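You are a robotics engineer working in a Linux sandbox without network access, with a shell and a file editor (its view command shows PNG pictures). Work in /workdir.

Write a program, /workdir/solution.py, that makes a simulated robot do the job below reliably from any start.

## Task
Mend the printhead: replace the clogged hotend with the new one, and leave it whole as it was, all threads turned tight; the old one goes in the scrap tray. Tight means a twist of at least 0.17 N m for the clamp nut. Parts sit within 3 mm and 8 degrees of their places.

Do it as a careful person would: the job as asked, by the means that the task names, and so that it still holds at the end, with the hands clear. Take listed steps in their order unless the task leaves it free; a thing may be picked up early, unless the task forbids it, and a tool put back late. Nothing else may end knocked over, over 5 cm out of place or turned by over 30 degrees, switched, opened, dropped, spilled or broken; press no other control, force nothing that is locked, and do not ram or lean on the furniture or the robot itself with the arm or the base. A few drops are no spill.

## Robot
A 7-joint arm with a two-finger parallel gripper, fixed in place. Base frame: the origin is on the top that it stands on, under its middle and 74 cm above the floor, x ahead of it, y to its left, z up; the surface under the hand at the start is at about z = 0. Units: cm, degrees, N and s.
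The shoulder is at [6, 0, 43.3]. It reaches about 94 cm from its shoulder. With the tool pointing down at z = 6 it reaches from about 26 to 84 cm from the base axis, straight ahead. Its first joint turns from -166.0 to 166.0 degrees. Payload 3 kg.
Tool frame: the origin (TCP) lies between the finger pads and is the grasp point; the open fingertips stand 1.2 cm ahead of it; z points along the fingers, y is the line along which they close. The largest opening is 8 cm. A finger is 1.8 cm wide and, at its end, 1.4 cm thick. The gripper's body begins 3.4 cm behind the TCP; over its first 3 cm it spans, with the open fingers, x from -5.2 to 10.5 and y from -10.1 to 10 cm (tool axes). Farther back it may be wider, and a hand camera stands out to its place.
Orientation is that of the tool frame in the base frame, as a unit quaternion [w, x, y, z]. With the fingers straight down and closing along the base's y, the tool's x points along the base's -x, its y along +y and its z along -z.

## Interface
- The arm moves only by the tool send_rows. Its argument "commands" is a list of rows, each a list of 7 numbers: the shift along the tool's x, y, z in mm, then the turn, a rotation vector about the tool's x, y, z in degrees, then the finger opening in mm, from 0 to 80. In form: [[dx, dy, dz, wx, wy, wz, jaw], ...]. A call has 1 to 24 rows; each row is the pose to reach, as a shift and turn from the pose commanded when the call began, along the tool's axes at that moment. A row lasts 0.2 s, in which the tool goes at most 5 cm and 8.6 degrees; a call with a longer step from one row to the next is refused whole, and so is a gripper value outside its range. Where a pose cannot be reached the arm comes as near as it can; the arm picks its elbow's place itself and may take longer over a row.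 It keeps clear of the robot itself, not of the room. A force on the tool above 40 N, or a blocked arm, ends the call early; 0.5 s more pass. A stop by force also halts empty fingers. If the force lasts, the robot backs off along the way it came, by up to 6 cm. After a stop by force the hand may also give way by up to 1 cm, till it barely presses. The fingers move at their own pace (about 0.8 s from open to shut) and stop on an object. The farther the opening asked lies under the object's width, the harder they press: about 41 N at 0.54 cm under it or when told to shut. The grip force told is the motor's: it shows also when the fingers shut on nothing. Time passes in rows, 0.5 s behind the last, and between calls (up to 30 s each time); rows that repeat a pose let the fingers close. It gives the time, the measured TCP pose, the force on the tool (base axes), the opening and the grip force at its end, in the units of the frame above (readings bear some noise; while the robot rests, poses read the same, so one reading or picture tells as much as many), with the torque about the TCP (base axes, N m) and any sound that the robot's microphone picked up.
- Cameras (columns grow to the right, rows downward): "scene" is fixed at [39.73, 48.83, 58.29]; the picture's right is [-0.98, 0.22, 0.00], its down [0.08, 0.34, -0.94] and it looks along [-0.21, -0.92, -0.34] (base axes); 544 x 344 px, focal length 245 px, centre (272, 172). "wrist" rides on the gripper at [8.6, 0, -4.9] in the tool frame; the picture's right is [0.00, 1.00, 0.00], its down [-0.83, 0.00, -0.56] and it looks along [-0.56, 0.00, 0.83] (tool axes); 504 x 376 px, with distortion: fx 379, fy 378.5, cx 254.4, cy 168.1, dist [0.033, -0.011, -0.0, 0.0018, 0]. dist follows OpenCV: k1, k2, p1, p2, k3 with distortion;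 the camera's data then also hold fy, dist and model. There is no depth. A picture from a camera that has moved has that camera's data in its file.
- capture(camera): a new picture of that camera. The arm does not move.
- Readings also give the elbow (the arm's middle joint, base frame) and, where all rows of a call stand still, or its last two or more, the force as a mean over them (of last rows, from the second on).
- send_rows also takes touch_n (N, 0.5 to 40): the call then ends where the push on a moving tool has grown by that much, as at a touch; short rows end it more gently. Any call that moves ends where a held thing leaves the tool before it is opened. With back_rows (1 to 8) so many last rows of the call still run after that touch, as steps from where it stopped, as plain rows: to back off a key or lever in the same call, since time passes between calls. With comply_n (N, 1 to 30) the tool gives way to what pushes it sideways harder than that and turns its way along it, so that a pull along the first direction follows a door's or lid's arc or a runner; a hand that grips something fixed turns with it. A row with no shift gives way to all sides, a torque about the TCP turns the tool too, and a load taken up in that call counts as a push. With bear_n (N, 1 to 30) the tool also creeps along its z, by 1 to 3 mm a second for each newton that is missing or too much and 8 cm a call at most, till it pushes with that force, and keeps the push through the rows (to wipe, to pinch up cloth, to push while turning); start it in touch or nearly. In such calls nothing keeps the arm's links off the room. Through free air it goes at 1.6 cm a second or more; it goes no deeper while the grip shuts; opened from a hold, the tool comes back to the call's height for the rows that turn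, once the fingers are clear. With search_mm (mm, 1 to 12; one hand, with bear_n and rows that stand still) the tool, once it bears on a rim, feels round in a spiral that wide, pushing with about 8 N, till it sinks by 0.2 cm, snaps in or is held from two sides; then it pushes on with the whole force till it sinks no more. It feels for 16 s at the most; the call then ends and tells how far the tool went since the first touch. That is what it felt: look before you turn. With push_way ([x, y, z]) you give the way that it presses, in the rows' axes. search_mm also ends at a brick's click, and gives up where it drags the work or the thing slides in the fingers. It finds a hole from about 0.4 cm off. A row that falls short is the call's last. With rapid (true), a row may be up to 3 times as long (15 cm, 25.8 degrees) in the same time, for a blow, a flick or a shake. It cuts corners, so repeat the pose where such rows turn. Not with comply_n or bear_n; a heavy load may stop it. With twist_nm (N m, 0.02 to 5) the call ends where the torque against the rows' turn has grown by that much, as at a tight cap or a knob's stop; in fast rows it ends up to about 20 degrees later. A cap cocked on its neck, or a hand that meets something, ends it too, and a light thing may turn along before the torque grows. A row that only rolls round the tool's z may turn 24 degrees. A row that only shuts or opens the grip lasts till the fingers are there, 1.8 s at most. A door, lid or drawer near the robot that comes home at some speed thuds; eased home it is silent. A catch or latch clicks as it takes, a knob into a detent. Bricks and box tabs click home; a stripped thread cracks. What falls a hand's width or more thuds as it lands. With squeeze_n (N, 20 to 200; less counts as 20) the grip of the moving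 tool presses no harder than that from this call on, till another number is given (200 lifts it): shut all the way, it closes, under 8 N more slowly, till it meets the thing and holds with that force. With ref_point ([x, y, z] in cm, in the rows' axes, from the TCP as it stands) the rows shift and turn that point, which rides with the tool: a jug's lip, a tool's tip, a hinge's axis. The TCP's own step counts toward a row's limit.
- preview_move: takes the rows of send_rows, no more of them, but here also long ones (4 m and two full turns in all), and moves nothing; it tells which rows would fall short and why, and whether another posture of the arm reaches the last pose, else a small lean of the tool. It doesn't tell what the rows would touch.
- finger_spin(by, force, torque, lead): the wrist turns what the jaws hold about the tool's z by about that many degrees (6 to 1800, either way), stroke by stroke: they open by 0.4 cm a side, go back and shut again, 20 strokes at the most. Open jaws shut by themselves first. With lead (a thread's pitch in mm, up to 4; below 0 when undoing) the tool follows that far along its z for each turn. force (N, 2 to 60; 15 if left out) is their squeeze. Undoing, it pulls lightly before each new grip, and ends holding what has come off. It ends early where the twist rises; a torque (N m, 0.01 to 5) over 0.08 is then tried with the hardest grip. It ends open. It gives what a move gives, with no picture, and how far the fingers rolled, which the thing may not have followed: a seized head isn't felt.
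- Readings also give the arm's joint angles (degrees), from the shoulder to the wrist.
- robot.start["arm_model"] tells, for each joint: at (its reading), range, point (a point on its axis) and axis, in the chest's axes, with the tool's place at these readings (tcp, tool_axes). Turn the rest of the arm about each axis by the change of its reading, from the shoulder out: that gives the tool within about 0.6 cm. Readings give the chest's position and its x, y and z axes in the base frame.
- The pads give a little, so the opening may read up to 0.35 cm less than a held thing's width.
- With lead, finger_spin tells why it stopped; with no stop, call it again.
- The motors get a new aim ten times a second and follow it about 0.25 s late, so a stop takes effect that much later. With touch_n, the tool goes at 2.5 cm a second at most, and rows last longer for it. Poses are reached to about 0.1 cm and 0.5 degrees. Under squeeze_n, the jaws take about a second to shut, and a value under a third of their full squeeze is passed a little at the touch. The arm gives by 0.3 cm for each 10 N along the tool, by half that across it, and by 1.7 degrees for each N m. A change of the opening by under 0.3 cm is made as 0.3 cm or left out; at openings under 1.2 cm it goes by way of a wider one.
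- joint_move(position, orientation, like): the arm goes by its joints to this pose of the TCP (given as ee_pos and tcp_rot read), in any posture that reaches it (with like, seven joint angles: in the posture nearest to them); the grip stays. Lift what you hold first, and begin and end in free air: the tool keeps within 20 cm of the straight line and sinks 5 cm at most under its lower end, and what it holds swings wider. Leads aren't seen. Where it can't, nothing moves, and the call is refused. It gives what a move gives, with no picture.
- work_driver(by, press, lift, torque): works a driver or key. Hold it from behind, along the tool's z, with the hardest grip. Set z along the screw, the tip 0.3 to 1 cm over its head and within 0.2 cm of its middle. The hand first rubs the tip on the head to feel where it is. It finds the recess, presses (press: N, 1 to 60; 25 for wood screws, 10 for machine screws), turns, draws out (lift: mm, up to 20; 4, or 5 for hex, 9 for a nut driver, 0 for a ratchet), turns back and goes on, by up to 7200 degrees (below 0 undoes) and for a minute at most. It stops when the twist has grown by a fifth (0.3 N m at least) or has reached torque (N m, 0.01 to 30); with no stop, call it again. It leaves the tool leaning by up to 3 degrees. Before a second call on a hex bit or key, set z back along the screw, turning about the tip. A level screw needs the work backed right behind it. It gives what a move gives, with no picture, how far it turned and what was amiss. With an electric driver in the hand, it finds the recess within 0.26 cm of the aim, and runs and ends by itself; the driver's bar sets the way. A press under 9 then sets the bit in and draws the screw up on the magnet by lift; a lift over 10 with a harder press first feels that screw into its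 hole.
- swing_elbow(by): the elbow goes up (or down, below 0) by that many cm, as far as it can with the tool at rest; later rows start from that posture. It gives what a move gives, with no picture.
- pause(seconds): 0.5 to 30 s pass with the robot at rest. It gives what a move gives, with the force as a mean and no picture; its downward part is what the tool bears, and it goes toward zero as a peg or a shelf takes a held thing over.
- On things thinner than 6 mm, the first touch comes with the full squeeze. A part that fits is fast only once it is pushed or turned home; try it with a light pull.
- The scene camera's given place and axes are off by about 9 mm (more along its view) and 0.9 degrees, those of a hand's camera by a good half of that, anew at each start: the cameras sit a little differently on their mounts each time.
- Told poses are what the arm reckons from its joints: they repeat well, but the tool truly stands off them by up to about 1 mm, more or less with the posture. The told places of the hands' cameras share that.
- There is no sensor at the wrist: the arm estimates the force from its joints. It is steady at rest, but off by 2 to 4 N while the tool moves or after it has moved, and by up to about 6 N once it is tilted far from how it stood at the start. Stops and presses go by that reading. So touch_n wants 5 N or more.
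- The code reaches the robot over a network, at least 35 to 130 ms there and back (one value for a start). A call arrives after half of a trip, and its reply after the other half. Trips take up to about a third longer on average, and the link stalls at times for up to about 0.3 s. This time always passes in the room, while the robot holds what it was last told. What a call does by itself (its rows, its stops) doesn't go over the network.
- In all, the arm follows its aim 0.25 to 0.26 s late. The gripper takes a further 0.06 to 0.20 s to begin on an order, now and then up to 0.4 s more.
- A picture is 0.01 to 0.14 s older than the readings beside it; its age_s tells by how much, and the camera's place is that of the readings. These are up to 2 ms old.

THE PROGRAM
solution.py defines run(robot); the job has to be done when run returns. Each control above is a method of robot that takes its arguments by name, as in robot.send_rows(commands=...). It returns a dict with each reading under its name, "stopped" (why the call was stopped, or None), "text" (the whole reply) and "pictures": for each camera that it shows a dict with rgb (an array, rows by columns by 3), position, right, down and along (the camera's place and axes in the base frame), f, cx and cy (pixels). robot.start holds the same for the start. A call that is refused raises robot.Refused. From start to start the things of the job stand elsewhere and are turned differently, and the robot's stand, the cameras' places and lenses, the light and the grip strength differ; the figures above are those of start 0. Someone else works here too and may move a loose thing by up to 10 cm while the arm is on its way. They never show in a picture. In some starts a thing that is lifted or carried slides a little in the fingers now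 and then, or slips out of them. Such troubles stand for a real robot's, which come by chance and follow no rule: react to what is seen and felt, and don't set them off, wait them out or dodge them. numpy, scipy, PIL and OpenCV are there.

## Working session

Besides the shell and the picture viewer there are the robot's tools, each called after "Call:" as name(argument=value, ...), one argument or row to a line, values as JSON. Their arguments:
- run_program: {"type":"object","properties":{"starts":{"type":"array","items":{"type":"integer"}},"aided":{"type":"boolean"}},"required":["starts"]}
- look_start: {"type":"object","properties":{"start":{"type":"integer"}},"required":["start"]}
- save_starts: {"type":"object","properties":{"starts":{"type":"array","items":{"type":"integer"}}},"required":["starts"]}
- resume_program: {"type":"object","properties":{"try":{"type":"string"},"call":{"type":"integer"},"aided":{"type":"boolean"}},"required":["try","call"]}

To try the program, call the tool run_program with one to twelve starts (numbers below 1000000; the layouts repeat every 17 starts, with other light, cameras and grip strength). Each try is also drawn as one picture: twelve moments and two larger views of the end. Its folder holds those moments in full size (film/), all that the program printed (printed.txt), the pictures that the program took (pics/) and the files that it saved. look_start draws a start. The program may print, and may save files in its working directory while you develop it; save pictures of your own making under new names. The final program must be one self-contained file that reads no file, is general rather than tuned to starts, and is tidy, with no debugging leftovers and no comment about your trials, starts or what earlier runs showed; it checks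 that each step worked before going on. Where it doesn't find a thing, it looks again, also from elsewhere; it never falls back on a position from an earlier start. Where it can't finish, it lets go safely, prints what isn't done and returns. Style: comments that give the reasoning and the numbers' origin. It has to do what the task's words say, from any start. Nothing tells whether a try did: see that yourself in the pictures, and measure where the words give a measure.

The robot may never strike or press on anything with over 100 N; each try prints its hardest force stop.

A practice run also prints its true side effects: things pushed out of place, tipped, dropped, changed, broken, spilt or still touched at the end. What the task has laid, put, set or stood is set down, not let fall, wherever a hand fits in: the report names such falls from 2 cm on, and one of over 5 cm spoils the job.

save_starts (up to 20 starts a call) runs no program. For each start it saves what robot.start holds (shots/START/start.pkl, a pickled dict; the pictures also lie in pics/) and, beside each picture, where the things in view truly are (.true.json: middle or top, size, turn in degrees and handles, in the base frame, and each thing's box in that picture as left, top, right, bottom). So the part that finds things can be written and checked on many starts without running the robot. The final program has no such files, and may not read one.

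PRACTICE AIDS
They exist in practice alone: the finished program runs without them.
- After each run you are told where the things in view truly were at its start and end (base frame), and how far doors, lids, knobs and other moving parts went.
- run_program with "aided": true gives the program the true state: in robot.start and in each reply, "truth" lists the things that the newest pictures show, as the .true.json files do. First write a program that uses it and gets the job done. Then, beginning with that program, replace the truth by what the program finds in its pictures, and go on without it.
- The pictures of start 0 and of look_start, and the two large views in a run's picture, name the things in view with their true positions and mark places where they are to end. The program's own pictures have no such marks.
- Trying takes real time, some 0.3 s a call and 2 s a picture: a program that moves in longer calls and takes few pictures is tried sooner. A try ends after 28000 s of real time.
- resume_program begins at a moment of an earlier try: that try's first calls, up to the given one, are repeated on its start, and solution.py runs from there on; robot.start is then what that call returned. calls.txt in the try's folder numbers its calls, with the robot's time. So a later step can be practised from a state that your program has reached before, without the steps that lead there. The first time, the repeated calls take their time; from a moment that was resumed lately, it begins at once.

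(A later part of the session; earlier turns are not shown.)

Call:
run_program(
  starts=[18,19,20,21,25,27,28,29,31,32],
  aided=true,
)

```text
start 18: the program ran to its end; ended at 544 s after 180 calls; force stops 0; side effects: none; picture: runs/013_start18/film.png
truly, at the start (base frame, cm): new hotend middle [21.2, 36.5, 1.1], turned -114.0 degrees; fan cover middle [22.0, 50.0, 5.1], turned -90.0 degrees; clogged hotend middle [20.4, 50.0, 3.3], turned -90.0 degrees; scrap tray top [24.0, 79.0, 0.4], turned -90.0 degrees; printhead leaflet middle [44.3, 42.5, 13.3], turned -100.0 degrees; test cube middle [56.0, 10.0, 1.3], turned -70.0 degrees; test cube middle [53.0, 4.0, 1.3], turned -25.0 degrees
truly, at the end (base frame, cm): new hotend middle [20.3, 50.0, 3.3], turned -90.0 degrees; fan cover middle [22.0, 50.0, 5.1], turned -90.0 degrees; clogged hotend middle [23.7, 77.1, 1.5], turned 167.0 degrees; scrap tray top [24.0, 79.0, 0.4], turned -90.0 degrees; printhead leaflet middle [44.3, 42.5, 13.3], turned -100.0 degrees; scrap tray middle [24.0, 79.0, 1.3], turned -90.0 degrees
tool changed by as much as was asked; the commanded pose now lies on the row's line, as far along as the tool got
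    down new hotend in tool [0.4  0.03 0.65] yaw 90.1 tilt 90 open 2.07 42.1 [20.3, 50.0, 3.3] None
   left [20.3, 50.0, 3.3] -90.0 90
    gripped clamp bar in tool [ 0.44 -0.04  1.04] yaw 0.0 tilt 0 open 1.22 42.2 [9.2, 52.5, 0.5] None
    lifted clamp bar in tool [ 0.45 -0.03  1.03] yaw 0.0 tilt 0 open 1.22 41.9 [9.1, 52.5, 8.0] None
    over clamp bar in tool [ 0.5  -0.08  0.99] yaw 0.0 tilt 0 open 1.22 42.4 [23.1, 50.0, 7.2] None
   STOP 316.4 [23.02, 50.52, 6.73] [-1.0, -2.8, -0.5] stopped in row 9: the force on the tool changed by as much as was asked; the commanded pose now lies on the row's line, as far along as the tool got
    down clamp bar in tool [ 0.52 -0.08  1.03] yaw -0.2 tilt 0 open 1.22 42.6 [23.1, 50.0, 5.7] None
   left [23.0, 50.0, 4.6] -90.0 0
    gripped clamp nut in tool [-0.07 -0.07  0.86] yaw 178.0 tilt 0 open 2.41 42.0 [19.1, 62.9, 0.7] None
    lifted clamp nut in tool [-0.11 -0.06  0.89] yaw 178.0 tilt 0 open 2.41 42.2 [19.1, 63.0, 8.1] None
    over clamp nut in tool [-0.11 -0.02  0.84] yaw 178.0 tilt 0 open 2.41 41.8 [23.0, 47.5, 7.6] None
   STOP 334.0 [23.0, 47.38, 7.72] [-1.2, -2.3, -0.8] stopped in row 6: the force on the tool changed by as much as was asked; the commanded pose now lies on the row's line, as far along as the tool got
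    down clamp nut in tool [-0.12 -0.1   0.82] yaw 177.8 tilt 0 open 2.41 42.3 [23.1, 47.5, 6.9] None
spin 397.7 [22.96, 47.43, 7.49] 1060.0 7 3.77
    [23.0, 47.4, 6.2] 103.0
spin 460.4 [22.98, 47.33, 6.8] 900.0 6 3.77
    [23.0, 47.4, 5.9] -85.0
   STOP 517.9 [22.96, 47.42, 6.64] [-0.8, -1.2, -0.3] the twist at the wrist rose to the torque asked for
spin 517.9 [22.96, 47.42, 6.64] 544.0 6 3.77
    [23.0, 47.4, 5.8] -92.0
    gripped fan cover in tool [-0.11 -0.1   1.02] yaw 0.0 tilt 0 open 5.59 41.9 [2.1, 64.1, 2.9] None
    lifted fan cover in tool [-0.06 -0.06  1.04] yaw 0.0 tilt 0 open 5.59 41.9 [2.1, 64.1, 11.0] None
    over fan cover in tool [-0.05 -0.01  0.98] yaw 0.0 tilt 0 open 5.59 42.3 [22.0, 50.0, 6.6] None
   STOP 537.8 [21.97, 50.0, 6.24] [-1.4, -2.3, -1.7] stopped in row 9: the force on the tool changed by as much as was asked; the commanded pose now lies on the row's line, as far along as the tool got
    down fan cover in tool [ 0.   -0.03  1.04] yaw -0.2 tilt 0 open 5.59 42.1 [22.0, 50.0, 5.2] None
push [-5.3, -8.7, 19.6] snap
   left [22.0, 50.0, 5.1] -90.0 0

start 19: the program ran to its end; ended at 524 s after 187 calls; force stops 0; side effects: none; picture: runs/013_start19/film.png
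truly, at the start (base frame, cm): new hotend middle [25.3, 31.4, 1.1], turned -117.0 degrees; fan cover middle [40.3, 37.5, 5.1], turned -135.0 degrees; clogged hotend middle [39.1, 38.7, 3.3], turned -135.0 degrees; scrap tray top [62.2, 56.6, 0.4], turned -135.0 degrees
truly, at the end (base frame, cm): new hotend middle [39.1, 38.7, 3.3], turned -135.0 degrees; fan cover middle [40.3, 37.5, 5.2], turned -135.0 degrees; clogged hotend middle [61.2, 55.2, 1.5], turned 137.0 degrees; scrap tray top [62.2, 56.6, 0.4], turned -135.0 degrees; printhead leaflet middle [66.4, 25.1, 13.3], turned -124.0 degrees; scrap tray middle [62.2, 56.6, 1.3], turned -135.0 degrees
tool got
    down new hotend in tool [0.58 0.02 0.8 ] yaw 89.7 tilt 90 open 2.04 43.1 [39.1, 38.7, 3.3] None
   left [39.1, 38.7, 3.3] -135.0 90
    gripped clamp bar in tool [ 0.45 -0.01  0.93] yaw 0.0 tilt 0 open 1.2 43.3 [32.9, 48.5, 0.5] None
    lifted clamp bar in tool [0.37 0.01 0.97] yaw 0.0 tilt 0 open 1.2 42.8 [33.0, 48.6, 8.0] None
    over clamp bar in tool [ 0.36 -0.02  0.97] yaw 0.0 tilt 0 open 1.2 42.7 [41.1, 36.8, 7.2] None
   STOP 314.2 [41.32, 37.17, 6.67] [-0.3, -2.5, -0.6] stopped in row 10: the force on the tool changed by as much as was asked; the commanded pose now lies on the row's line, as far along as the tool got
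    down clamp bar in tool [ 0.49 -0.03  0.97] yaw -0.1 tilt 0 open 1.2 42.7 [41.0, 36.8, 5.7] None
   left [41.0, 36.7, 4.6] -135.0 0
MOVED LATE clamp nut [47.4 48.9  0. ] [42.1 50.9  0. ]
MOVED clamp nut [42.1 50.9  0. ] [41.6 51.1  0. ] 38.0
    gripped clamp nut in tool [-0.01  0.01  0.87] yaw 172.0 tilt 0 open 2.36 42.6 [41.7, 51.1, 0.7] None
    lifted clamp nut in tool [ 0.04 -0.04  0.9 ] yaw 172.0 tilt 0 open 2.36 43.2 [41.7, 51.0, 8.1] None
    over clamp nut in tool [ 0.04 -0.03  0.88] yaw 172.0 tilt 0 open 2.36 42.9 [39.2, 34.9, 7.5] None
   STOP 335.9 [39.17, 34.97, 7.31] [-0.5, -2.5, 0.1] stopped in row 7: the force on the tool changed by as much as was asked; the commanded pose now lies on the row's line, as far along as the tool got
    down clamp nut in tool [ 0.03 -0.07  0.91] yaw 171.3 tilt 0 open 2.36 42.8 [39.2, 34.9, 6.4] None
spin 399.1 [39.16, 34.89, 6.93] 1040.0 7 3.76
    [39.2, 34.9, 6.1] 71.0
spin 461.9 [39.15, 34.97, 6.68] 900.0 6 3.76
    [39.2, 34.9, 5.9] -111.0
   STOP 497.6 [39.16, 34.92, 6.69] [-0.7, -0.3, 0.4] the twist at the wrist rose to the torque asked for
spin 497.6 [39.16, 34.92, 6.69] 209.0 4 3.76
    [39.2, 34.9, 5.8] 37.0
    gripped fan cover in tool [-0.03 -0.01  0.98] yaw 0.0 tilt 0 open 5.6 42.8 [36.0, 61.8, 2.9] None
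    lifted fan cover in tool [-0.04  0.07  0.92] yaw 0.0 tilt 0 open 5.6 42.8 [36.0, 61.9, 11.0] None
    over fan cover in tool [ 0.   -0.08  0.96] yaw 0.0 tilt 0 open 5.6 42.9 [40.3, 37.5, 6.6] None
   STOP 518.5 [40.28, 37.56, 6.58] [-1.1, 0.0, -0.2] stopped in row 8: the force on the tool changed by as much as was asked; the commanded pose now lies on the row's line, as far along as the tool got
    down fan cover in tool [-0.04  0.01  0.98] yaw 0.1 tilt 0 open 5.6 42.2 [40.3, 37.6, 5.6] None
push [-4.4, -4.3, 12.5] None
   left [40.3, 37.5, 5.2] -135.0 0

start 20: the program ran to its end; ended at 532 s after 180 calls; force stops 0; side effects: none; picture: runs/013_start20/film.png
truly, at the start (base frame, cm): new hotend middle [50.1, 10.0, 1.1], turned -108.0 degrees; fan cover middle [61.5, 16.3, 5.1], turned -135.0 degrees; clogged hotend middle [60.3, 17.4, 3.3], turned -135.0 degrees; scrap tray top [83.4, 35.4, 0.4], turned -135.0 degrees; printhead leaflet middle [73.3, -10.5, 13.3], turned -137.0 degrees
truly, at the end (base frame, cm): new hotend middle [60.4, 17.5, 3.3], turned -135.0 degrees; fan cover middle [61.5, 16.3, 5.1], turned -135.0 degrees; clogged hotend middle [82.3, 34.8, 1.5], turned 115.0 degrees; scrap tray top [83.5, 35.4, 0.4], turned -135.0 degrees; printhead leaflet middle [73.3, -10.5, 13.3], turned -137.0 degrees; scrap tray middle [83.5, 35.4, 1.3], turned -135.0 degrees
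 the force on the tool changed by as much as was asked; the commanded pose now lies on the row's line, as far along as the tool got
    down new hotend in tool [0.45 0.16 0.85] yaw 89.7 tilt 90 open 2.05 39.4 [60.4, 17.5, 3.3] None
   left [60.4, 17.5, 3.3] -135.0 90
    gripped clamp bar in tool [0.48 0.03 0.99] yaw 0.0 tilt 0 open 1.22 39.1 [54.0, 27.5, 0.5] None
    lifted clamp bar in tool [0.51 0.1  0.97] yaw 0.0 tilt 0 open 1.22 38.8 [54.0, 27.5, 8.0] None
    over clamp bar in tool [0.52 0.06 0.93] yaw 0.0 tilt 0 open 1.22 39.1 [62.1, 15.6, 7.2] None
   STOP 323.3 [62.59, 15.96, 5.59] [0.1, -0.8, 0.0] stopped in row 15: the force on the tool changed by as much as was asked; the commanded pose now lies on the row's line, as far along as the tool got
    down clamp bar in tool [0.53 0.02 0.99] yaw 0.2 tilt 0 open 1.22 38.9 [62.2, 15.6, 4.6] None
   left [62.2, 15.6, 4.6] -135.0 0
    gripped clamp nut in tool [0.01 0.11 0.8 ] yaw 167.0 tilt 0 open 2.37 39.5 [68.4, 27.8, 0.7] None
    lifted clamp nut in tool [0.03 0.01 0.84] yaw 167.0 tilt 0 open 2.35 39.2 [68.4, 27.7, 8.1] None
    over clamp nut in tool [-0.04 -0.02  0.82] yaw 167.0 tilt 0 open 2.35 39.1 [60.4, 13.8, 7.6] None
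   STOP 341.5 [60.41, 13.73, 7.28] [0.8, 1.9, 0.8] stopped in row 7: the force on the tool changed by as much as was asked; the commanded pose now lies on the row's line, as far along as the tool got
    down clamp nut in tool [ 0.03 -0.01  0.88] yaw 167.2 tilt 0 open 2.35 38.7 [60.4, 13.7, 6.4] None
spin 406.3 [60.35, 13.61, 7.13] 1070.0 7 3.68
    [60.4, 13.7, 6.1] 40.0
spin 470.3 [60.38, 13.64, 6.88] 900.0 6 3.77
    [60.4, 13.7, 5.9] -142.0
   STOP 504.6 [60.32, 13.62, 6.75] [-0.3, 0.9, 0.0] the twist at the wrist rose to the torque asked for
spin 504.6 [60.32, 13.62, 6.75] 184.0 4 3.77
    [60.4, 13.7, 5.8] 31.0
    gripped fan cover in tool [-0.    0.03  1.01] yaw 0.0 tilt 0 open 5.59 39.1 [57.1, 40.4, 2.9] None
    lifted fan cover in tool [-0.06  0.09  0.96] yaw 0.0 tilt 0 open 5.59 38.7 [57.1, 40.5, 11.0] None
    over fan cover in tool [-0.1   0.06  1.01] yaw 0.0 tilt 0 open 5.59 39.4 [61.5, 16.4, 6.6] None
   STOP 525.3 [61.49, 16.27, 6.24] [1.6, 0.3, -0.9] stopped in row 9: the force on the tool changed by as much as was asked; the commanded pose now lies on the row's line, as far along as the tool got
    down fan cover in tool [-0.03  0.02  1.04] yaw -0.0 tilt 0 open 5.59 38.8 [61.5, 16.3, 5.2] None
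push [-5.9, -3.7, 18.8] snap
   left [61.5, 16.3, 5.1] -135.0 0

start 21: the program crashed; ended at 235 s after 62 calls; force stops 0; side effects: none; picture: runs/013_start21/film.png
truly, at the start (base frame, cm): new hotend middle [21.7, 36.8, 1.1], turned -59.0 degrees; fan cover middle [27.0, 50.0, 5.1], turned -90.0 degrees; scrap tray top [29.0, 79.0, 0.4], turned -90.0 degrees; printhead leaflet middle [55.2, 56.4, 13.3], turned -95.0 degrees; test cube middle [61.0, 10.0, 1.3], turned -70.0 degrees
truly, at the end (base frame, cm): clamp bar middle [28.0, 50.0, 4.6], turned -89.0 degrees; clamp nut middle [24.0, 63.0, 0.7], turned 83.0 degrees; fan cover middle [7.0, 64.0, 2.9], turned -90.0 degrees; clogged hotend middle [25.3, 50.0, 3.3], turned -90.0 degrees; scrap tray top [29.0, 79.0, 0.4], turned -90.0 degrees; printhead leaflet middle [55.2, 56.4, 13.3], turned -95.0 degrees; scrap tray middle [29.0, 79.0, 1.3], turned -90.0 degrees
w 0.0 tilt 0 open 5.61 40.2 [7.0, 64.1, 3.9] None
   STOP 30.4 [7.01, 64.0, 3.92] [0.1, -1.8, -0.4] stopped in row 7: the force on the tool changed by as much as was asked; the commanded pose now lies on the row's line, as far along as the tool got
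    down fan cover in tool [0.   0.01 1.02] yaw 0.0 tilt 0 open 5.61 39.8 [7.0, 64.0, 2.9] None
   left [7.0, 64.0, 2.9] -90.0 0
spin 104.2 [28.03, 47.43, 6.84] -930.0 6 3.8
spin 178.8 [28.02, 47.4, 7.09] -900.0 6 3.83
   STOP 209.8 [28.01, 47.36, 7.71] [0.9, -0.5, -1.2] it has come off its thread and is still held
spin 209.8 [28.01, 47.36, 7.71] -360.0 3 2.41
    off clamp nut in tool [0.04 0.01 0.81] yaw 178.7 tilt 0 open 2.41 26.4 [28.0, 47.4, 6.9] None
    lifted clamp nut in tool [0.05 0.03 0.83] yaw 178.7 tilt 0 open 2.41 39.6 [28.0, 47.4, 8.9] None
    over clamp nut in tool [ 0.08 -0.04  0.86] yaw 173.0 tilt 0 open 2.38 38.7 [24.0, 62.9, 1.7] None
   STOP 221.2 [23.97, 63.05, 1.53] [0.0, -3.1, 0.6] stopped in row 8: the force on the tool changed by as much as was asked; the commanded pose now lies on the row's line, as far along as the tool got
    down clamp nut in tool [ 0.05 -0.03  0.83] yaw 172.7 tilt 0 open 2.38 38.8 [24.0, 63.0, 0.7] None
   left [24.0, 63.0, 0.7] 83.0 0
    gripped clamp bar in tool [0.58 0.04 1.01] yaw 0.0 tilt 0 open 1.22 39.6 [28.0, 49.9, 4.6] None
   STOP 234.5 [27.96, 50.4, 8.96] [0.7, -1.7, -1.5] stopped in row 1: the held thing left the tool; the commanded pose is now the measured one
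    lifted clamp bar in tool [ 0.41 -0.05  4.36] yaw 1.2 tilt 0 open 0.0 30.7 [28.0, 50.0, 4.6] None
Traceback (most recent call last):
  File "solution.py", line 107, in run
    look(P(0,1,0),12,Y,'open'); take('clamp bar',(-0.5,0),0,5.6,30); lift('clamp bar',9); put('clamp bar',P(-3,-13,0),Y,2.5,1.5,32)
                                                                     ~~~~^^^^^^^^^^^^^^^
  File "solution.py", line 88, in lift
    a.move(a.p+[0,0,1.5],step=0.3); a.move(np.r_[a.p[:2],z],step=2); inhand(name,'lifted')
                                                                     ~~~~~~^^^^^^^^^^^^^^^
  File "solution.py", line 75, in inhand
    if a.last['opening']<0.5: raise RuntimeError('lost')
                              ^^^^^^^^^^^^^^^^^^^^^^^^^^
RuntimeError: lost

start 25: the program crashed; ended at 0 s after 1 calls; force stops 0; side effects: none; picture: runs/013_start25/film.png
truly, at the start (base frame, cm): new hotend middle [28.2, -31.0, 1.1], turned 155.0 degrees; fan cover middle [50.0, -22.0, 5.1], turned 180.0 degrees; clogged hotend middle [50.0, -20.4, 3.3], turned 180.0 degrees; scrap tray top [79.0, -24.0, 0.4], turned 180.0 degrees; test cube middle [10.0, -56.0, 1.3], turned -160.0 degrees; test cube middle [4.0, -53.0, 1.3], turned -115.0 degrees
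truly, at the end (base frame, cm): new hotend middle [28.2, -31.0, 1.1], turned 155.0 degrees; fan cover middle [50.0, -22.0, 5.1], turned 180.0 degrees; clogged hotend middle [50.0, -20.4, 3.3], turned 180.0 degrees; scrap tray top [79.0, -24.0, 0.4], turned 180.0 degrees; test cube middle [10.0, -56.0, 1.3], turned -160.0 degrees; test cube middle [4.0, -53.0, 1.3], turned -115.0 degrees
Traceback (most recent call last):
  File "solution.py", line 95, in run
    a.move(np.r_[a.p[:2],38])
    ~~~~~~^^^^^^^^^^^^^^^^^^^
  File "solution.py", line 39, in move
    o=s.r.send_rows(commands=rows,**kw)
Refused: 80.1 is not a number from 0 to 80

start 27: the program ran to its end; ended at 516 s after 180 calls; force stops 0; side effects: none; picture: runs/013_start27/film.png
truly, at the start (base frame, cm): new hotend middle [28.4, 4.9, 1.1], turned -155.0 degrees; fan cover middle [47.4, 9.2, 5.1], turned -135.0 degrees; clogged hotend middle [46.2, 10.4, 3.3], turned -135.0 degrees; scrap tray top [69.3, 28.3, 0.4], turned -135.0 degrees; printhead leaflet middle [62.9, -6.8, 13.3], turned -138.0 degrees; scrap tray middle [69.3, 28.3, 1.3], turned -135.0 degrees
truly, at the end (base frame, cm): new hotend middle [46.2, 10.3, 3.3], turned -135.0 degrees; fan cover middle [47.4, 9.2, 5.1], turned -135.0 degrees; clogged hotend middle [67.5, 27.4, 1.5], turned 114.0 degrees; scrap tray top [69.3, 28.3, 0.4], turned -135.0 degrees; printhead leaflet middle [62.9, -6.8, 13.3], turned -138.0 degrees; scrap tray middle [69.3, 28.3, 1.3], turned -135.0 degrees
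6, 1.9] stopped in row 15: the force on the tool changed by as much as was asked; the commanded pose now lies on the row's line, as far along as the tool got
    down new hotend in tool [ 0.66 -0.02  1.18] yaw 89.8 tilt 90 open 2.05 37.1 [46.2, 10.4, 3.3] None
   left [46.2, 10.3, 3.3] -135.0 90
    gripped clamp bar in tool [ 0.37 -0.    1.04] yaw 0.0 tilt 0 open 1.22 37.2 [40.0, 20.1, 0.5] None
    lifted clamp bar in tool [0.33 0.01 1.01] yaw 0.0 tilt 0 open 1.22 37.1 [40.0, 20.1, 8.0] None
    over clamp bar in tool [0.37 0.06 1.06] yaw 0.0 tilt 1 open 1.22 37.5 [48.1, 8.5, 7.1] None
   STOP 311.5 [48.42, 8.75, 6.7] [0.9, -0.2, 0.1] stopped in row 10: the force on the tool changed by as much as was asked; the commanded pose now lies on the row's line, as far along as the tool got
    down clamp bar in tool [0.4  0.05 1.  ] yaw 0.1 tilt 1 open 1.22 36.9 [48.1, 8.5, 5.7] None
   left [48.1, 8.5, 4.6] -135.0 0
    gripped clamp nut in tool [ 0.02 -0.04  0.92] yaw 177.0 tilt 0 open 2.41 37.4 [54.4, 20.5, 0.7] None
    lifted clamp nut in tool [0.06 0.02 0.95] yaw 177.0 tilt 0 open 2.41 36.8 [54.3, 20.5, 8.1] None
    over clamp nut in tool [-0.01  0.06  0.9 ] yaw 177.0 tilt 0 open 2.41 36.9 [46.2, 6.7, 7.5] None
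   STOP 328.5 [46.28, 6.64, 7.36] [0.9, 0.9, 2.1] stopped in row 7: the force on the tool changed by as much as was asked; the commanded pose now lies on the row's line, as far along as the tool got
    down clamp nut in tool [0.01 0.1  0.96] yaw 177.1 tilt 0 open 2.41 36.9 [46.2, 6.7, 6.4] None
spin 392.8 [46.33, 6.72, 6.91] 1090.0 7 3.82
    [46.2, 6.7, 6.1] 32.0
spin 456.1 [46.3, 6.71, 6.69] 900.0 6 3.82
    [46.2, 6.7, 5.9] -151.0
   STOP 490.9 [46.3, 6.65, 6.64] [0.4, 0.5, 0.6] the twist at the wrist rose to the torque asked for
spin 490.9 [46.3, 6.65, 6.64] 184.0 4 3.78
    [46.2, 6.7, 5.8] 43.0
    gripped fan cover in tool [ 0.06 -0.02  1.09] yaw 0.0 tilt 0 open 5.62 36.9 [43.2, 33.2, 2.9] None
    lifted fan cover in tool [0.02 0.01 1.07] yaw 0.0 tilt 0 open 5.62 37.5 [43.2, 33.2, 11.0] None
    over fan cover in tool [0.08 0.05 1.02] yaw 0.0 tilt 0 open 5.62 36.7 [47.3, 9.2, 6.6] None
   STOP 510.3 [47.47, 9.22, 6.27] [-1.0, 0.6, 4.9] stopped in row 9: the force on the tool changed by as much as was asked; the commanded pose now lies on the row's line, as far along as the tool got
    down fan cover in tool [0.06 0.03 1.07] yaw -0.0 tilt 0 open 5.62 37.2 [47.4, 9.2, 5.2] None
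push [-6.6, -1.1, 22.9] snap
   left [47.4, 9.2, 5.1] -135.0 0

start 28: the program crashed; ended at 0 s after 1 calls; force stops 0; side effects: none; picture: runs/013_start28/film.png
truly, at the start (base frame, cm): new hotend middle [11.2, -30.4, 1.1], turned 172.0 degrees; fan cover middle [16.3, -47.4, 5.1], turned 135.0 degrees; clogged hotend middle [17.4, -46.2, 3.3], turned 135.0 degrees; scrap tray top [35.4, -69.3, 0.4], turned 135.0 degrees; scrap tray middle [35.4, -69.3, 1.3], turned 135.0 degrees
truly, at the end (base frame, cm): new hotend middle [11.2, -30.4, 1.1], turned 172.0 degrees; fan cover middle [16.3, -47.4, 5.1], turned 135.0 degrees; clogged hotend middle [17.4, -46.2, 3.3], turned 135.0 degrees; scrap tray top [35.4, -69.3, 0.4], turned 135.0 degrees; scrap tray middle [35.4, -69.3, 1.3], turned 135.0 degrees
Traceback (most recent call last):
  File "solution.py", line 95, in run
    a.move(np.r_[a.p[:2],38])
    ~~~~~~^^^^^^^^^^^^^^^^^^^
  File "solution.py", line 39, in move
    o=s.r.send_rows(commands=rows,**kw)
Refused: 80.1 is not a number from 0 to 80

start 29: the program ran to its end; ended at 532 s after 179 calls; force stops 0; side effects: none; picture: runs/013_start29/film.png
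truly, at the start (base frame, cm): new hotend middle [3.2, -33.1, 1.1], turned 125.0 degrees; fan cover middle [9.2, -47.4, 5.1], turned 135.0 degrees; clogged hotend middle [10.4, -46.2, 3.3], turned 135.0 degrees; scrap tray top [28.3, -69.3, 0.4], turned 135.0 degrees; printhead leaflet middle [-1.8, -72.7, 13.3], turned 151.0 degrees; test cube middle [-43.1, -43.1, 1.3], turned 155.0 degrees
truly, at the end (base frame, cm): new hotend middle [10.4, -46.2, 3.3], turned 135.0 degrees; fan cover middle [9.2, -47.4, 5.1], turned 135.0 degrees; clogged hotend middle [27.8, -67.6, 1.5], turned 18.0 degrees; scrap tray top [28.3, -69.3, 0.4], turned 135.0 degrees; printhead leaflet middle [-1.8, -72.7, 13.3], turned 151.0 degrees; scrap tray middle [28.3, -69.3, 1.3], turned 135.0 degrees
orce on the tool changed by as much as was asked; the commanded pose now lies on the row's line, as far along as the tool got
    down new hotend in tool [0.26 0.04 0.79] yaw 90.0 tilt 90 open 2.05 44.0 [10.3, -46.3, 4.4] None
   left [10.1, -46.2, 3.9] 140.0 104
    gripped clamp bar in tool [0.51 0.01 0.95] yaw 0.0 tilt 0 open 1.22 44.0 [20.0, -39.9, 0.5] None
    lifted clamp bar in tool [ 0.49 -0.    0.93] yaw 0.0 tilt 0 open 1.22 43.5 [20.0, -39.9, 8.1] None
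    over clamp bar in tool [0.47 0.07 0.94] yaw 0.0 tilt 0 open 1.22 43.7 [8.6, -48.1, 7.3] None
   STOP 313.9 [8.81, -48.48, 6.75] [-0.2, 0.2, -0.5] stopped in row 10: the force on the tool changed by as much as was asked; the commanded pose now lies on the row's line, as far along as the tool got
    down clamp bar in tool [0.49 0.05 0.95] yaw 0.3 tilt 0 open 1.22 43.2 [8.5, -48.1, 5.8] None
   left [8.5, -48.1, 5.6] 136.0 9
    gripped clamp nut in tool [0.05 0.04 0.85] yaw 167.0 tilt 0 open 2.34 43.6 [20.5, -54.4, 0.7] None
    lifted clamp nut in tool [-0.01  0.04  0.83] yaw 167.0 tilt 0 open 2.34 43.9 [20.6, -54.4, 8.2] None
    over clamp nut in tool [-0.04 -0.01  0.86] yaw 167.0 tilt 0 open 2.34 44.6 [6.7, -46.3, 7.6] None
   STOP 331.2 [6.66, -46.28, 7.31] [-1.9, -0.3, 0.8] stopped in row 8: the force on the tool changed by as much as was asked; the commanded pose now lies on the row's line, as far along as the tool got
    down clamp nut in tool [0.03 0.08 0.91] yaw 166.9 tilt 0 open 2.34 44.2 [6.7, -46.2, 6.4] None
spin 395.6 [6.62, -46.27, 7.04] 1090.0 7 3.78
    [6.6, -46.2, 6.1] -70.0
spin 458.1 [6.61, -46.25, 6.78] 900.0 6 3.78
    [6.6, -46.2, 5.9] 110.0
   STOP 506.2 [6.65, -46.35, 6.71] [-1.3, 0.0, -0.6] the twist at the wrist rose to the torque asked for
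spin 506.2 [6.65, -46.35, 6.71] 364.0 5 3.78
    [6.6, -46.2, 5.8] -78.0
    gripped fan cover in tool [ 0.03 -0.01  0.98] yaw 0.0 tilt 0 open 5.6 43.7 [33.3, -43.1, 2.9] None
    lifted fan cover in tool [ 0.04 -0.01  0.97] yaw 0.0 tilt 0 open 5.6 44.4 [33.3, -43.1, 11.0] None
    over fan cover in tool [0.06 0.01 0.97] yaw 0.0 tilt 0 open 5.6 44.0 [9.2, -47.3, 6.6] None
   STOP 526.4 [9.17, -47.37, 6.21] [-0.5, -0.2, 1.3] stopped in row 9: the force on the tool changed by as much as was asked; the commanded pose now lies on the row's line, as far along as the tool got
    down fan cover in tool [-0.05 -0.    1.01] yaw 0.2 tilt 0 open 5.6 44.0 [9.2, -47.4, 5.2] None
push [-1.0, 7.6, 24.0] snap
   left [9.2, -47.4, 5.1] 135.0 0

start 31: the program ran to its end; ended at 493 s after 177 calls; force stops 0; side effects: none; picture: runs/013_start31/film.png
truly, at the start (base frame, cm): new hotend middle [17.1, 42.3, 1.1], turned -56.0 degrees; fan cover middle [32.0, 50.0, 5.1], turned -90.0 degrees; clogged hotend middle [30.4, 50.0, 3.3], turned -90.0 degrees; scrap tray top [34.0, 79.0, 0.4], turned -90.0 degrees; printhead leaflet middle [60.8, 46.8, 13.3], turned -86.0 degrees
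truly, at the end (base frame, cm): new hotend middle [30.4, 50.1, 3.3], turned -91.0 degrees; fan cover middle [32.0, 50.0, 5.2], turned -90.0 degrees; clogged hotend middle [33.7, 77.4, 1.5], turned 164.0 degrees; scrap tray top [34.0, 79.0, 0.4], turned -90.0 degrees; printhead leaflet middle [60.8, 46.8, 13.3], turned -86.0 degrees; scrap tray middle [34.0, 79.0, 1.3], turned -90.0 degrees
299.3 [30.83, 50.03, 3.98] [1.2, -0.1, 1.1] stopped in row 17: the force on the tool changed by as much as was asked; the commanded pose now lies on the row's line, as far along as the tool got
    down new hotend in tool [ 0.43 -0.04  0.68] yaw 90.2 tilt 90 open 2.06 35.2 [30.4, 50.0, 3.3] None
   left [30.4, 50.0, 3.3] -90.0 90
    gripped clamp bar in tool [ 0.47 -0.03  0.95] yaw 0.0 tilt 0 open 1.24 34.4 [19.0, 52.6, 0.5] None
    lifted clamp bar in tool [0.47 0.02 0.88] yaw 0.0 tilt 0 open 1.24 34.9 [18.9, 52.5, 8.0] None
    over clamp bar in tool [ 0.47 -0.09  0.87] yaw 0.0 tilt 0 open 1.24 35.0 [33.0, 50.0, 7.3] None
   STOP 320.7 [32.96, 50.51, 5.82] [2.8, -0.5, 2.4] stopped in row 15: the force on the tool changed by as much as was asked; the commanded pose now lies on the row's line, as far along as the tool got
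    down clamp bar in tool [ 0.51 -0.03  0.92] yaw -0.2 tilt 0 open 1.24 34.8 [33.0, 50.0, 4.9] None
   left [33.0, 50.0, 4.8] -90.0 7
    gripped clamp nut in tool [-0.04  0.03  0.86] yaw 177.0 tilt 1 open 2.41 35.2 [29.0, 63.0, 0.7] None
    lifted clamp nut in tool [-0.04  0.    0.9 ] yaw 177.0 tilt 1 open 2.41 34.7 [29.0, 63.0, 8.1] None
    over clamp nut in tool [-0.02  0.02  0.89] yaw 177.0 tilt 1 open 2.41 34.6 [33.0, 47.4, 7.5] None
   STOP 339.4 [33.0, 47.3, 7.31] [1.9, -0.4, 0.9] stopped in row 7: the force on the tool changed by as much as was asked; the commanded pose now lies on the row's line, as far along as the tool got
    down clamp nut in tool [-0.1  -0.    0.91] yaw 177.3 tilt 0 open 2.41 34.9 [33.0, 47.4, 6.4] None
spin 403.8 [33.0, 47.43, 6.98] 1070.0 7 3.82
    [33.0, 47.4, 6.1] 96.0
   STOP 464.6 [33.01, 47.42, 6.92] [1.6, -1.3, 1.3] the twist at the wrist rose to the torque asked for
spin 464.6 [33.01, 47.42, 6.92] 687.0 6 3.77
    [33.0, 47.4, 5.9] 134.0
    gripped fan cover in tool [-0.1   0.01  0.99] yaw 0.0 tilt 0 open 5.6 35.0 [11.9, 64.0, 2.9] None
    lifted fan cover in tool [-0.17 -0.03  0.94] yaw 0.0 tilt 0 open 5.6 34.2 [12.0, 64.1, 11.0] None
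    over fan cover in tool [-0.16 -0.01  0.94] yaw 0.0 tilt 0 open 5.6 35.2 [32.0, 50.1, 6.6] None
   STOP 486.8 [32.02, 49.95, 6.57] [1.5, -0.6, 0.8] stopped in row 8: the force on the tool changed by as much as was asked; the commanded pose now lies on the row's line, as far along as the tool got
    down fan cover in tool [-0.15  0.02  0.97] yaw -0.1 tilt 0 open 5.6 35.4 [32.0, 50.1, 5.6] None
push [-2.5, -14.6, 18.5] None
   left [32.0, 50.0, 5.2] -90.0 0

start 32: the program ran to its end; ended at 526 s after 184 calls; force stops 0; side effects: none; picture: runs/013_start32/film.png
truly, at the start (base frame, cm): new hotend middle [22.4, -22.8, 1.1], turned 166.0 degrees; fan cover middle [40.0, -27.0, 5.1], turned 180.0 degrees; scrap tray top [69.0, -29.0, 0.4], turned 180.0 degrees
truly, at the end (base frame, cm): new hotend middle [40.0, -25.4, 3.3], turned -180.0 degrees; fan cover middle [40.0, -27.0, 5.1], turned 180.0 degrees; clogged hotend middle [67.4, -28.2, 1.5], turned 65.0 degrees; scrap tray top [69.0, -29.0, 0.4], turned 180.0 degrees; printhead leaflet middle [44.9, -56.9, 13.3], turned 173.0 degrees; scrap tray middle [69.0, -29.0, 1.3], turned 180.0 degrees
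anged by as much as was asked; the commanded pose now lies on the row's line, as far along as the tool got
    down new hotend in tool [0.68 0.03 0.85] yaw 89.7 tilt 90 open 2.05 45.1 [40.0, -25.3, 4.3] None
   left [40.0, -25.4, 3.3] -180.0 90
    gripped clamp bar in tool [ 0.42 -0.02  1.04] yaw 0.0 tilt 0 open 1.21 44.7 [42.5, -13.9, 0.5] None
    lifted clamp bar in tool [ 0.37 -0.03  1.03] yaw 0.0 tilt 0 open 1.21 44.2 [42.5, -13.9, 8.0] None
    over clamp bar in tool [0.47 0.02 1.  ] yaw 0.0 tilt 0 open 1.21 45.4 [40.0, -28.0, 7.2] None
   STOP 322.5 [40.46, -28.06, 5.64] [-0.3, -1.3, 0.2] stopped in row 15: the force on the tool changed by as much as was asked; the commanded pose now lies on the row's line, as far along as the tool got
    down clamp bar in tool [0.46 0.06 1.04] yaw 0.2 tilt 0 open 1.21 45.1 [40.0, -28.0, 4.6] None
   left [40.0, -28.0, 4.6] 180.0 0
    gripped clamp nut in tool [-0.06 -0.03  0.83] yaw 166.0 tilt 0 open 2.36 45.2 [53.0, -23.9, 0.7] None
    lifted clamp nut in tool [-0.03  0.    0.81] yaw 166.0 tilt 0 open 2.36 44.8 [53.0, -23.9, 8.2] None
    over clamp nut in tool [0.03 0.04 0.89] yaw 166.0 tilt 0 open 2.36 45.1 [37.4, -27.9, 7.5] None
   STOP 341.4 [37.38, -28.02, 7.3] [-1.1, -1.4, -0.6] stopped in row 7: the force on the tool changed by as much as was asked; the commanded pose now lies on the row's line, as far along as the tool got
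    down clamp nut in tool [-0.02  0.02  0.9 ] yaw 165.8 tilt 0 open 2.36 44.7 [37.4, -28.0, 6.4] None
spin 406.1 [37.45, -27.96, 6.9] 1090.0 7 3.78
    [37.4, -28.0, 6.1] -25.0
spin 469.5 [37.37, -28.02, 6.73] 900.0 6 3.78
    [37.4, -28.0, 5.9] 155.0
   STOP 495.5 [37.38, -28.07, 6.7] [0.9, -1.6, -0.9] the twist at the wrist rose to the torque asked for
spin 495.5 [37.38, -28.07, 6.7] 135.0 3 3.78
    [37.4, -28.0, 5.8] -14.0
    gripped fan cover in tool [ 0.08 -0.05  1.04] yaw 0.0 tilt 0 open 5.61 44.7 [54.0, -7.0, 2.9] None
    lifted fan cover in tool [ 0.02 -0.03  1.  ] yaw 0.0 tilt 0 open 5.61 45.2 [54.0, -7.0, 11.0] None
    over fan cover in tool [0.1  0.02 0.99] yaw 0.0 tilt 0 open 5.61 45.3 [39.9, -27.0, 6.6] None
   STOP 519.0 [40.06, -27.01, 6.28] [0.1, -1.7, 0.5] stopped in row 9: the force on the tool changed by as much as was asked; the commanded pose now lies on the row's line, as far along as the tool got
    down fan cover in tool [0.06 0.01 1.08] yaw 0.3 tilt 0 open 5.61 44.7 [40.0, -27.0, 5.2] None
push [-4.8, 0.5, 20.9] snap
   left [40.0, -27.0, 5.1] 180.0 0
```

```bash
cd /workdir; ls; ls dev runs; cat dev/p1_core.py
```

```text
dev
pics
runs
shots
solution.py
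start0
dev:
ba.py
chk.py
dims.pkl
dims.py
e1.py
e10.py
e2.py
e3.py
e4.py
e5.py
e6.py
e7.py
e8.py
e9.py
geo.py
lib0.py
lib1.py
m0.npy
m1.npy
models_par.py
mont.py
p1_core.py
r2.py
rect.py

runs:
002_start1
003_start9
004_start9
005_start0
006_start0
007_start0
008_start0
009_start0
010_start0
011_start0
012_start0
013_start18
013_start19
013_start20
013_start21
013_start25
013_start27
013_start28
013_start29
013_start31
013_start32
import cv2
import numpy as np
from scipy.optimize import least_squares
from scipy.spatial.transform import Rotation

# ------------------------------------------------------------------- poses
# A pose is a 4 x 4 matrix. Lengths are in cm and angles in degrees.


def pose(shift=(0, 0, 0), turn=(0, 0, 0)):
    """The pose with this shift and this rotation vector."""
    out = np.eye(4)
    out[:3, :3] = Rotation.from_rotvec(turn, degrees=True).as_matrix()
    out[:3, 3] = shift
    return out


def upright(x=0.0, y=0.0, z=0.0, yaw=0.0):
    return pose((x, y, z), (0, 0, yaw))


def inv(frame):
    return np.linalg.inv(frame)


def carry(frame, points):
    """Points given in a frame, in that frame's parent."""
    return np.asarray(points, float) @ frame[:3, :3].T + frame[:3, 3]


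def turn_of(frame):
    return Rotation.from_matrix(frame[:3, :3]).as_rotvec(degrees=True)


def yaw_of(frame):
    return np.degrees(np.arctan2(frame[1, 0], frame[0, 0]))


def wrap(angle):
    return (angle + 180) % 360 - 180


def norm(vectors):
    return np.linalg.norm(vectors, axis=-1)


def unit(vectors):
    return vectors / np.maximum(norm(vectors), 1e-9)[..., None]


# ------------------------------------------------------------------ shapes


class Prism:
    """A convex solid: an outline (anticlockwise) drawn from `low` to `high` along its z.

    `colour` names the colour class of its skin, if it has a dependable one.
    A `ghost` only hides other things: its own edges are not looked for.
    """

    def __init__(self, outline, low, high, colour=None, frame=np.eye(4), taper=1.0, ghost=False):
        outline = np.asarray(outline, float)
        middle = outline.mean(0)
        self.foot = carry(frame, np.c_[outline, np.full(len(outline), low)])
        self.top = carry(frame, np.c_[middle + taper * (outline - middle), np.full(len(outline), high)])
        self.sides = unit(np.cross(np.roll(self.foot, -1, 0) - self.foot, self.top - self.foot))
        self.axis = frame[:3, 2]
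        self.normals = np.vstack([self.sides, self.axis, -self.axis])
        self.offsets = (self.normals * np.vstack([self.foot, self.top[0], self.foot[0]])).sum(1)
        self.colour, self.ghost = colour, ghost

    def edges(self):
        """Each edge as start, end and the normals of the two faces that meet in it."""
        for i in range(len(self.foot)):
            yield self.foot[i - 1], self.foot[i], self.sides[i - 1], -self.axis
            yield self.top[i - 1], self.top[i], self.sides[i - 1], self.axis
            yield self.foot[i], self.top[i], self.sides[i - 1], self.sides[i]

    def skin(self, count, rng):
        """Points spread evenly over the faces, with the faces' normals."""
        after = np.roll(np.arange(len(self.foot)), -1)
        foot, top, n = self.foot, self.top, len(self.foot)
        corners = np.concatenate([
            np.stack([foot, foot[after], top], 1), np.stack([top, foot[after], top[after]], 1),
            np.stack([top, top[after], np.tile(top.mean(0), (n, 1))], 1),
            np.stack([foot, foot[after], np.tile(foot.mean(0), (n, 1))], 1)])
        normals = np.vstack([self.sides, self.sides, np.tile(self.axis, (n, 1)), np.tile(-self.axis, (n, 1))])
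        area = norm(np.cross(corners[:, 1] - corners[:, 0], corners[:, 2] - corners[:, 0])) / 2
        pick = rng.choice(len(area), int(count * area.sum()) + 1, p=area / area.sum())
        mix = rng.dirichlet(np.ones(3), len(pick))
        return (corners[pick] * mix[..., None]).sum(1), normals[pick]

    def hides(self, points, eye):
        """Which points it hides from the eye. It is shrunk by 0.3 mm, so as to spare its own rim."""
        outside = points @ self.normals.T - self.offsets + 0.03
        rate = (eye - points) @ self.normals.T
        rate[np.abs(rate) < 1e-9] = 1e-9
        reach = -outside / rate
        enter = np.where(rate < 0, reach, 0).max(1)
        leave = np.where(rate > 0, reach, 1).min(1)
        return enter < leave


def ring(radius, x=0.0, y=0.0, corners=28):
    angle = np.arange(corners) * 2 * np.pi / corners
    return np.c_[x + radius * np.cos(angle), y + radius * np.sin(angle)]


def oblong(x0, x1, y0, y1):
    (x0, x1), (y0, y1) = sorted((x0, x1)), sorted((y0, y1))
    return [(x0, y0), (x1, y0), (x1, y1), (x0, y1)]


class Shape:
    """A thing's looks: convex solids, and marks (outline, height, facing) drawn on level faces."""

    def __init__(self, name, solids, marks=(), spacing=0.2):
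        self.name, self.solids = name, solids
        edges = [edge for solid in solids if not solid.ghost for edge in solid.edges()]
        for outline, z, facing in marks:
            line = np.c_[outline, np.full(len(outline), z)]
            normal = np.array([0, 0, float(facing)])
            edges += [(line[i - 1], line[i], normal, normal) for i in range(len(line))]
        rows = []
        for start, end, one, other in edges:
            count = max(1, round(norm(end - start) / spacing))
            # The facets of a round side make no crease; they show only as the outline.
            crease = one is other or one @ other < 0.8
            rows += [np.r_[start + (end - start) * (k + 0.5) / count, unit(end - start), one, other,
                           crease, norm(end - start) / count] for k in range(count)]
        rows = np.array(rows).reshape(-1, 14)
        self.points, self.ways, self.one, self.other = (rows[:, k:k + 3] for k in (0, 3, 6, 9))
        self.crease, self.length = rows[:, 12] > 0, rows[:, 13]
        self.corners = np.vstack([np.vstack([solid.foot, solid.top]) for solid in solids])
        rng = np.random.default_rng(0)
        patches = [(*solid.skin(0.4 / spacing ** 2, rng), solid.colour) for solid in solids if solid.colour]
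        self.skin = np.vstack([points for points, _, _ in patches] + [np.empty((0, 3))])
        self.skin_normals = np.vstack([normals for _, normals, _ in patches] + [np.empty((0, 3))])
        self.skin_colours = np.array([colour for points, _, colour in patches for _ in points])

    def hides(self, place, points, eye):
        local, eye = carry(inv(place), points), carry(inv(place), eye)
        hidden = np.zeros(len(points), bool)
        for solid in self.solids:
            hidden[~hidden] = solid.hides(local[~hidden], eye)
        return hidden
```

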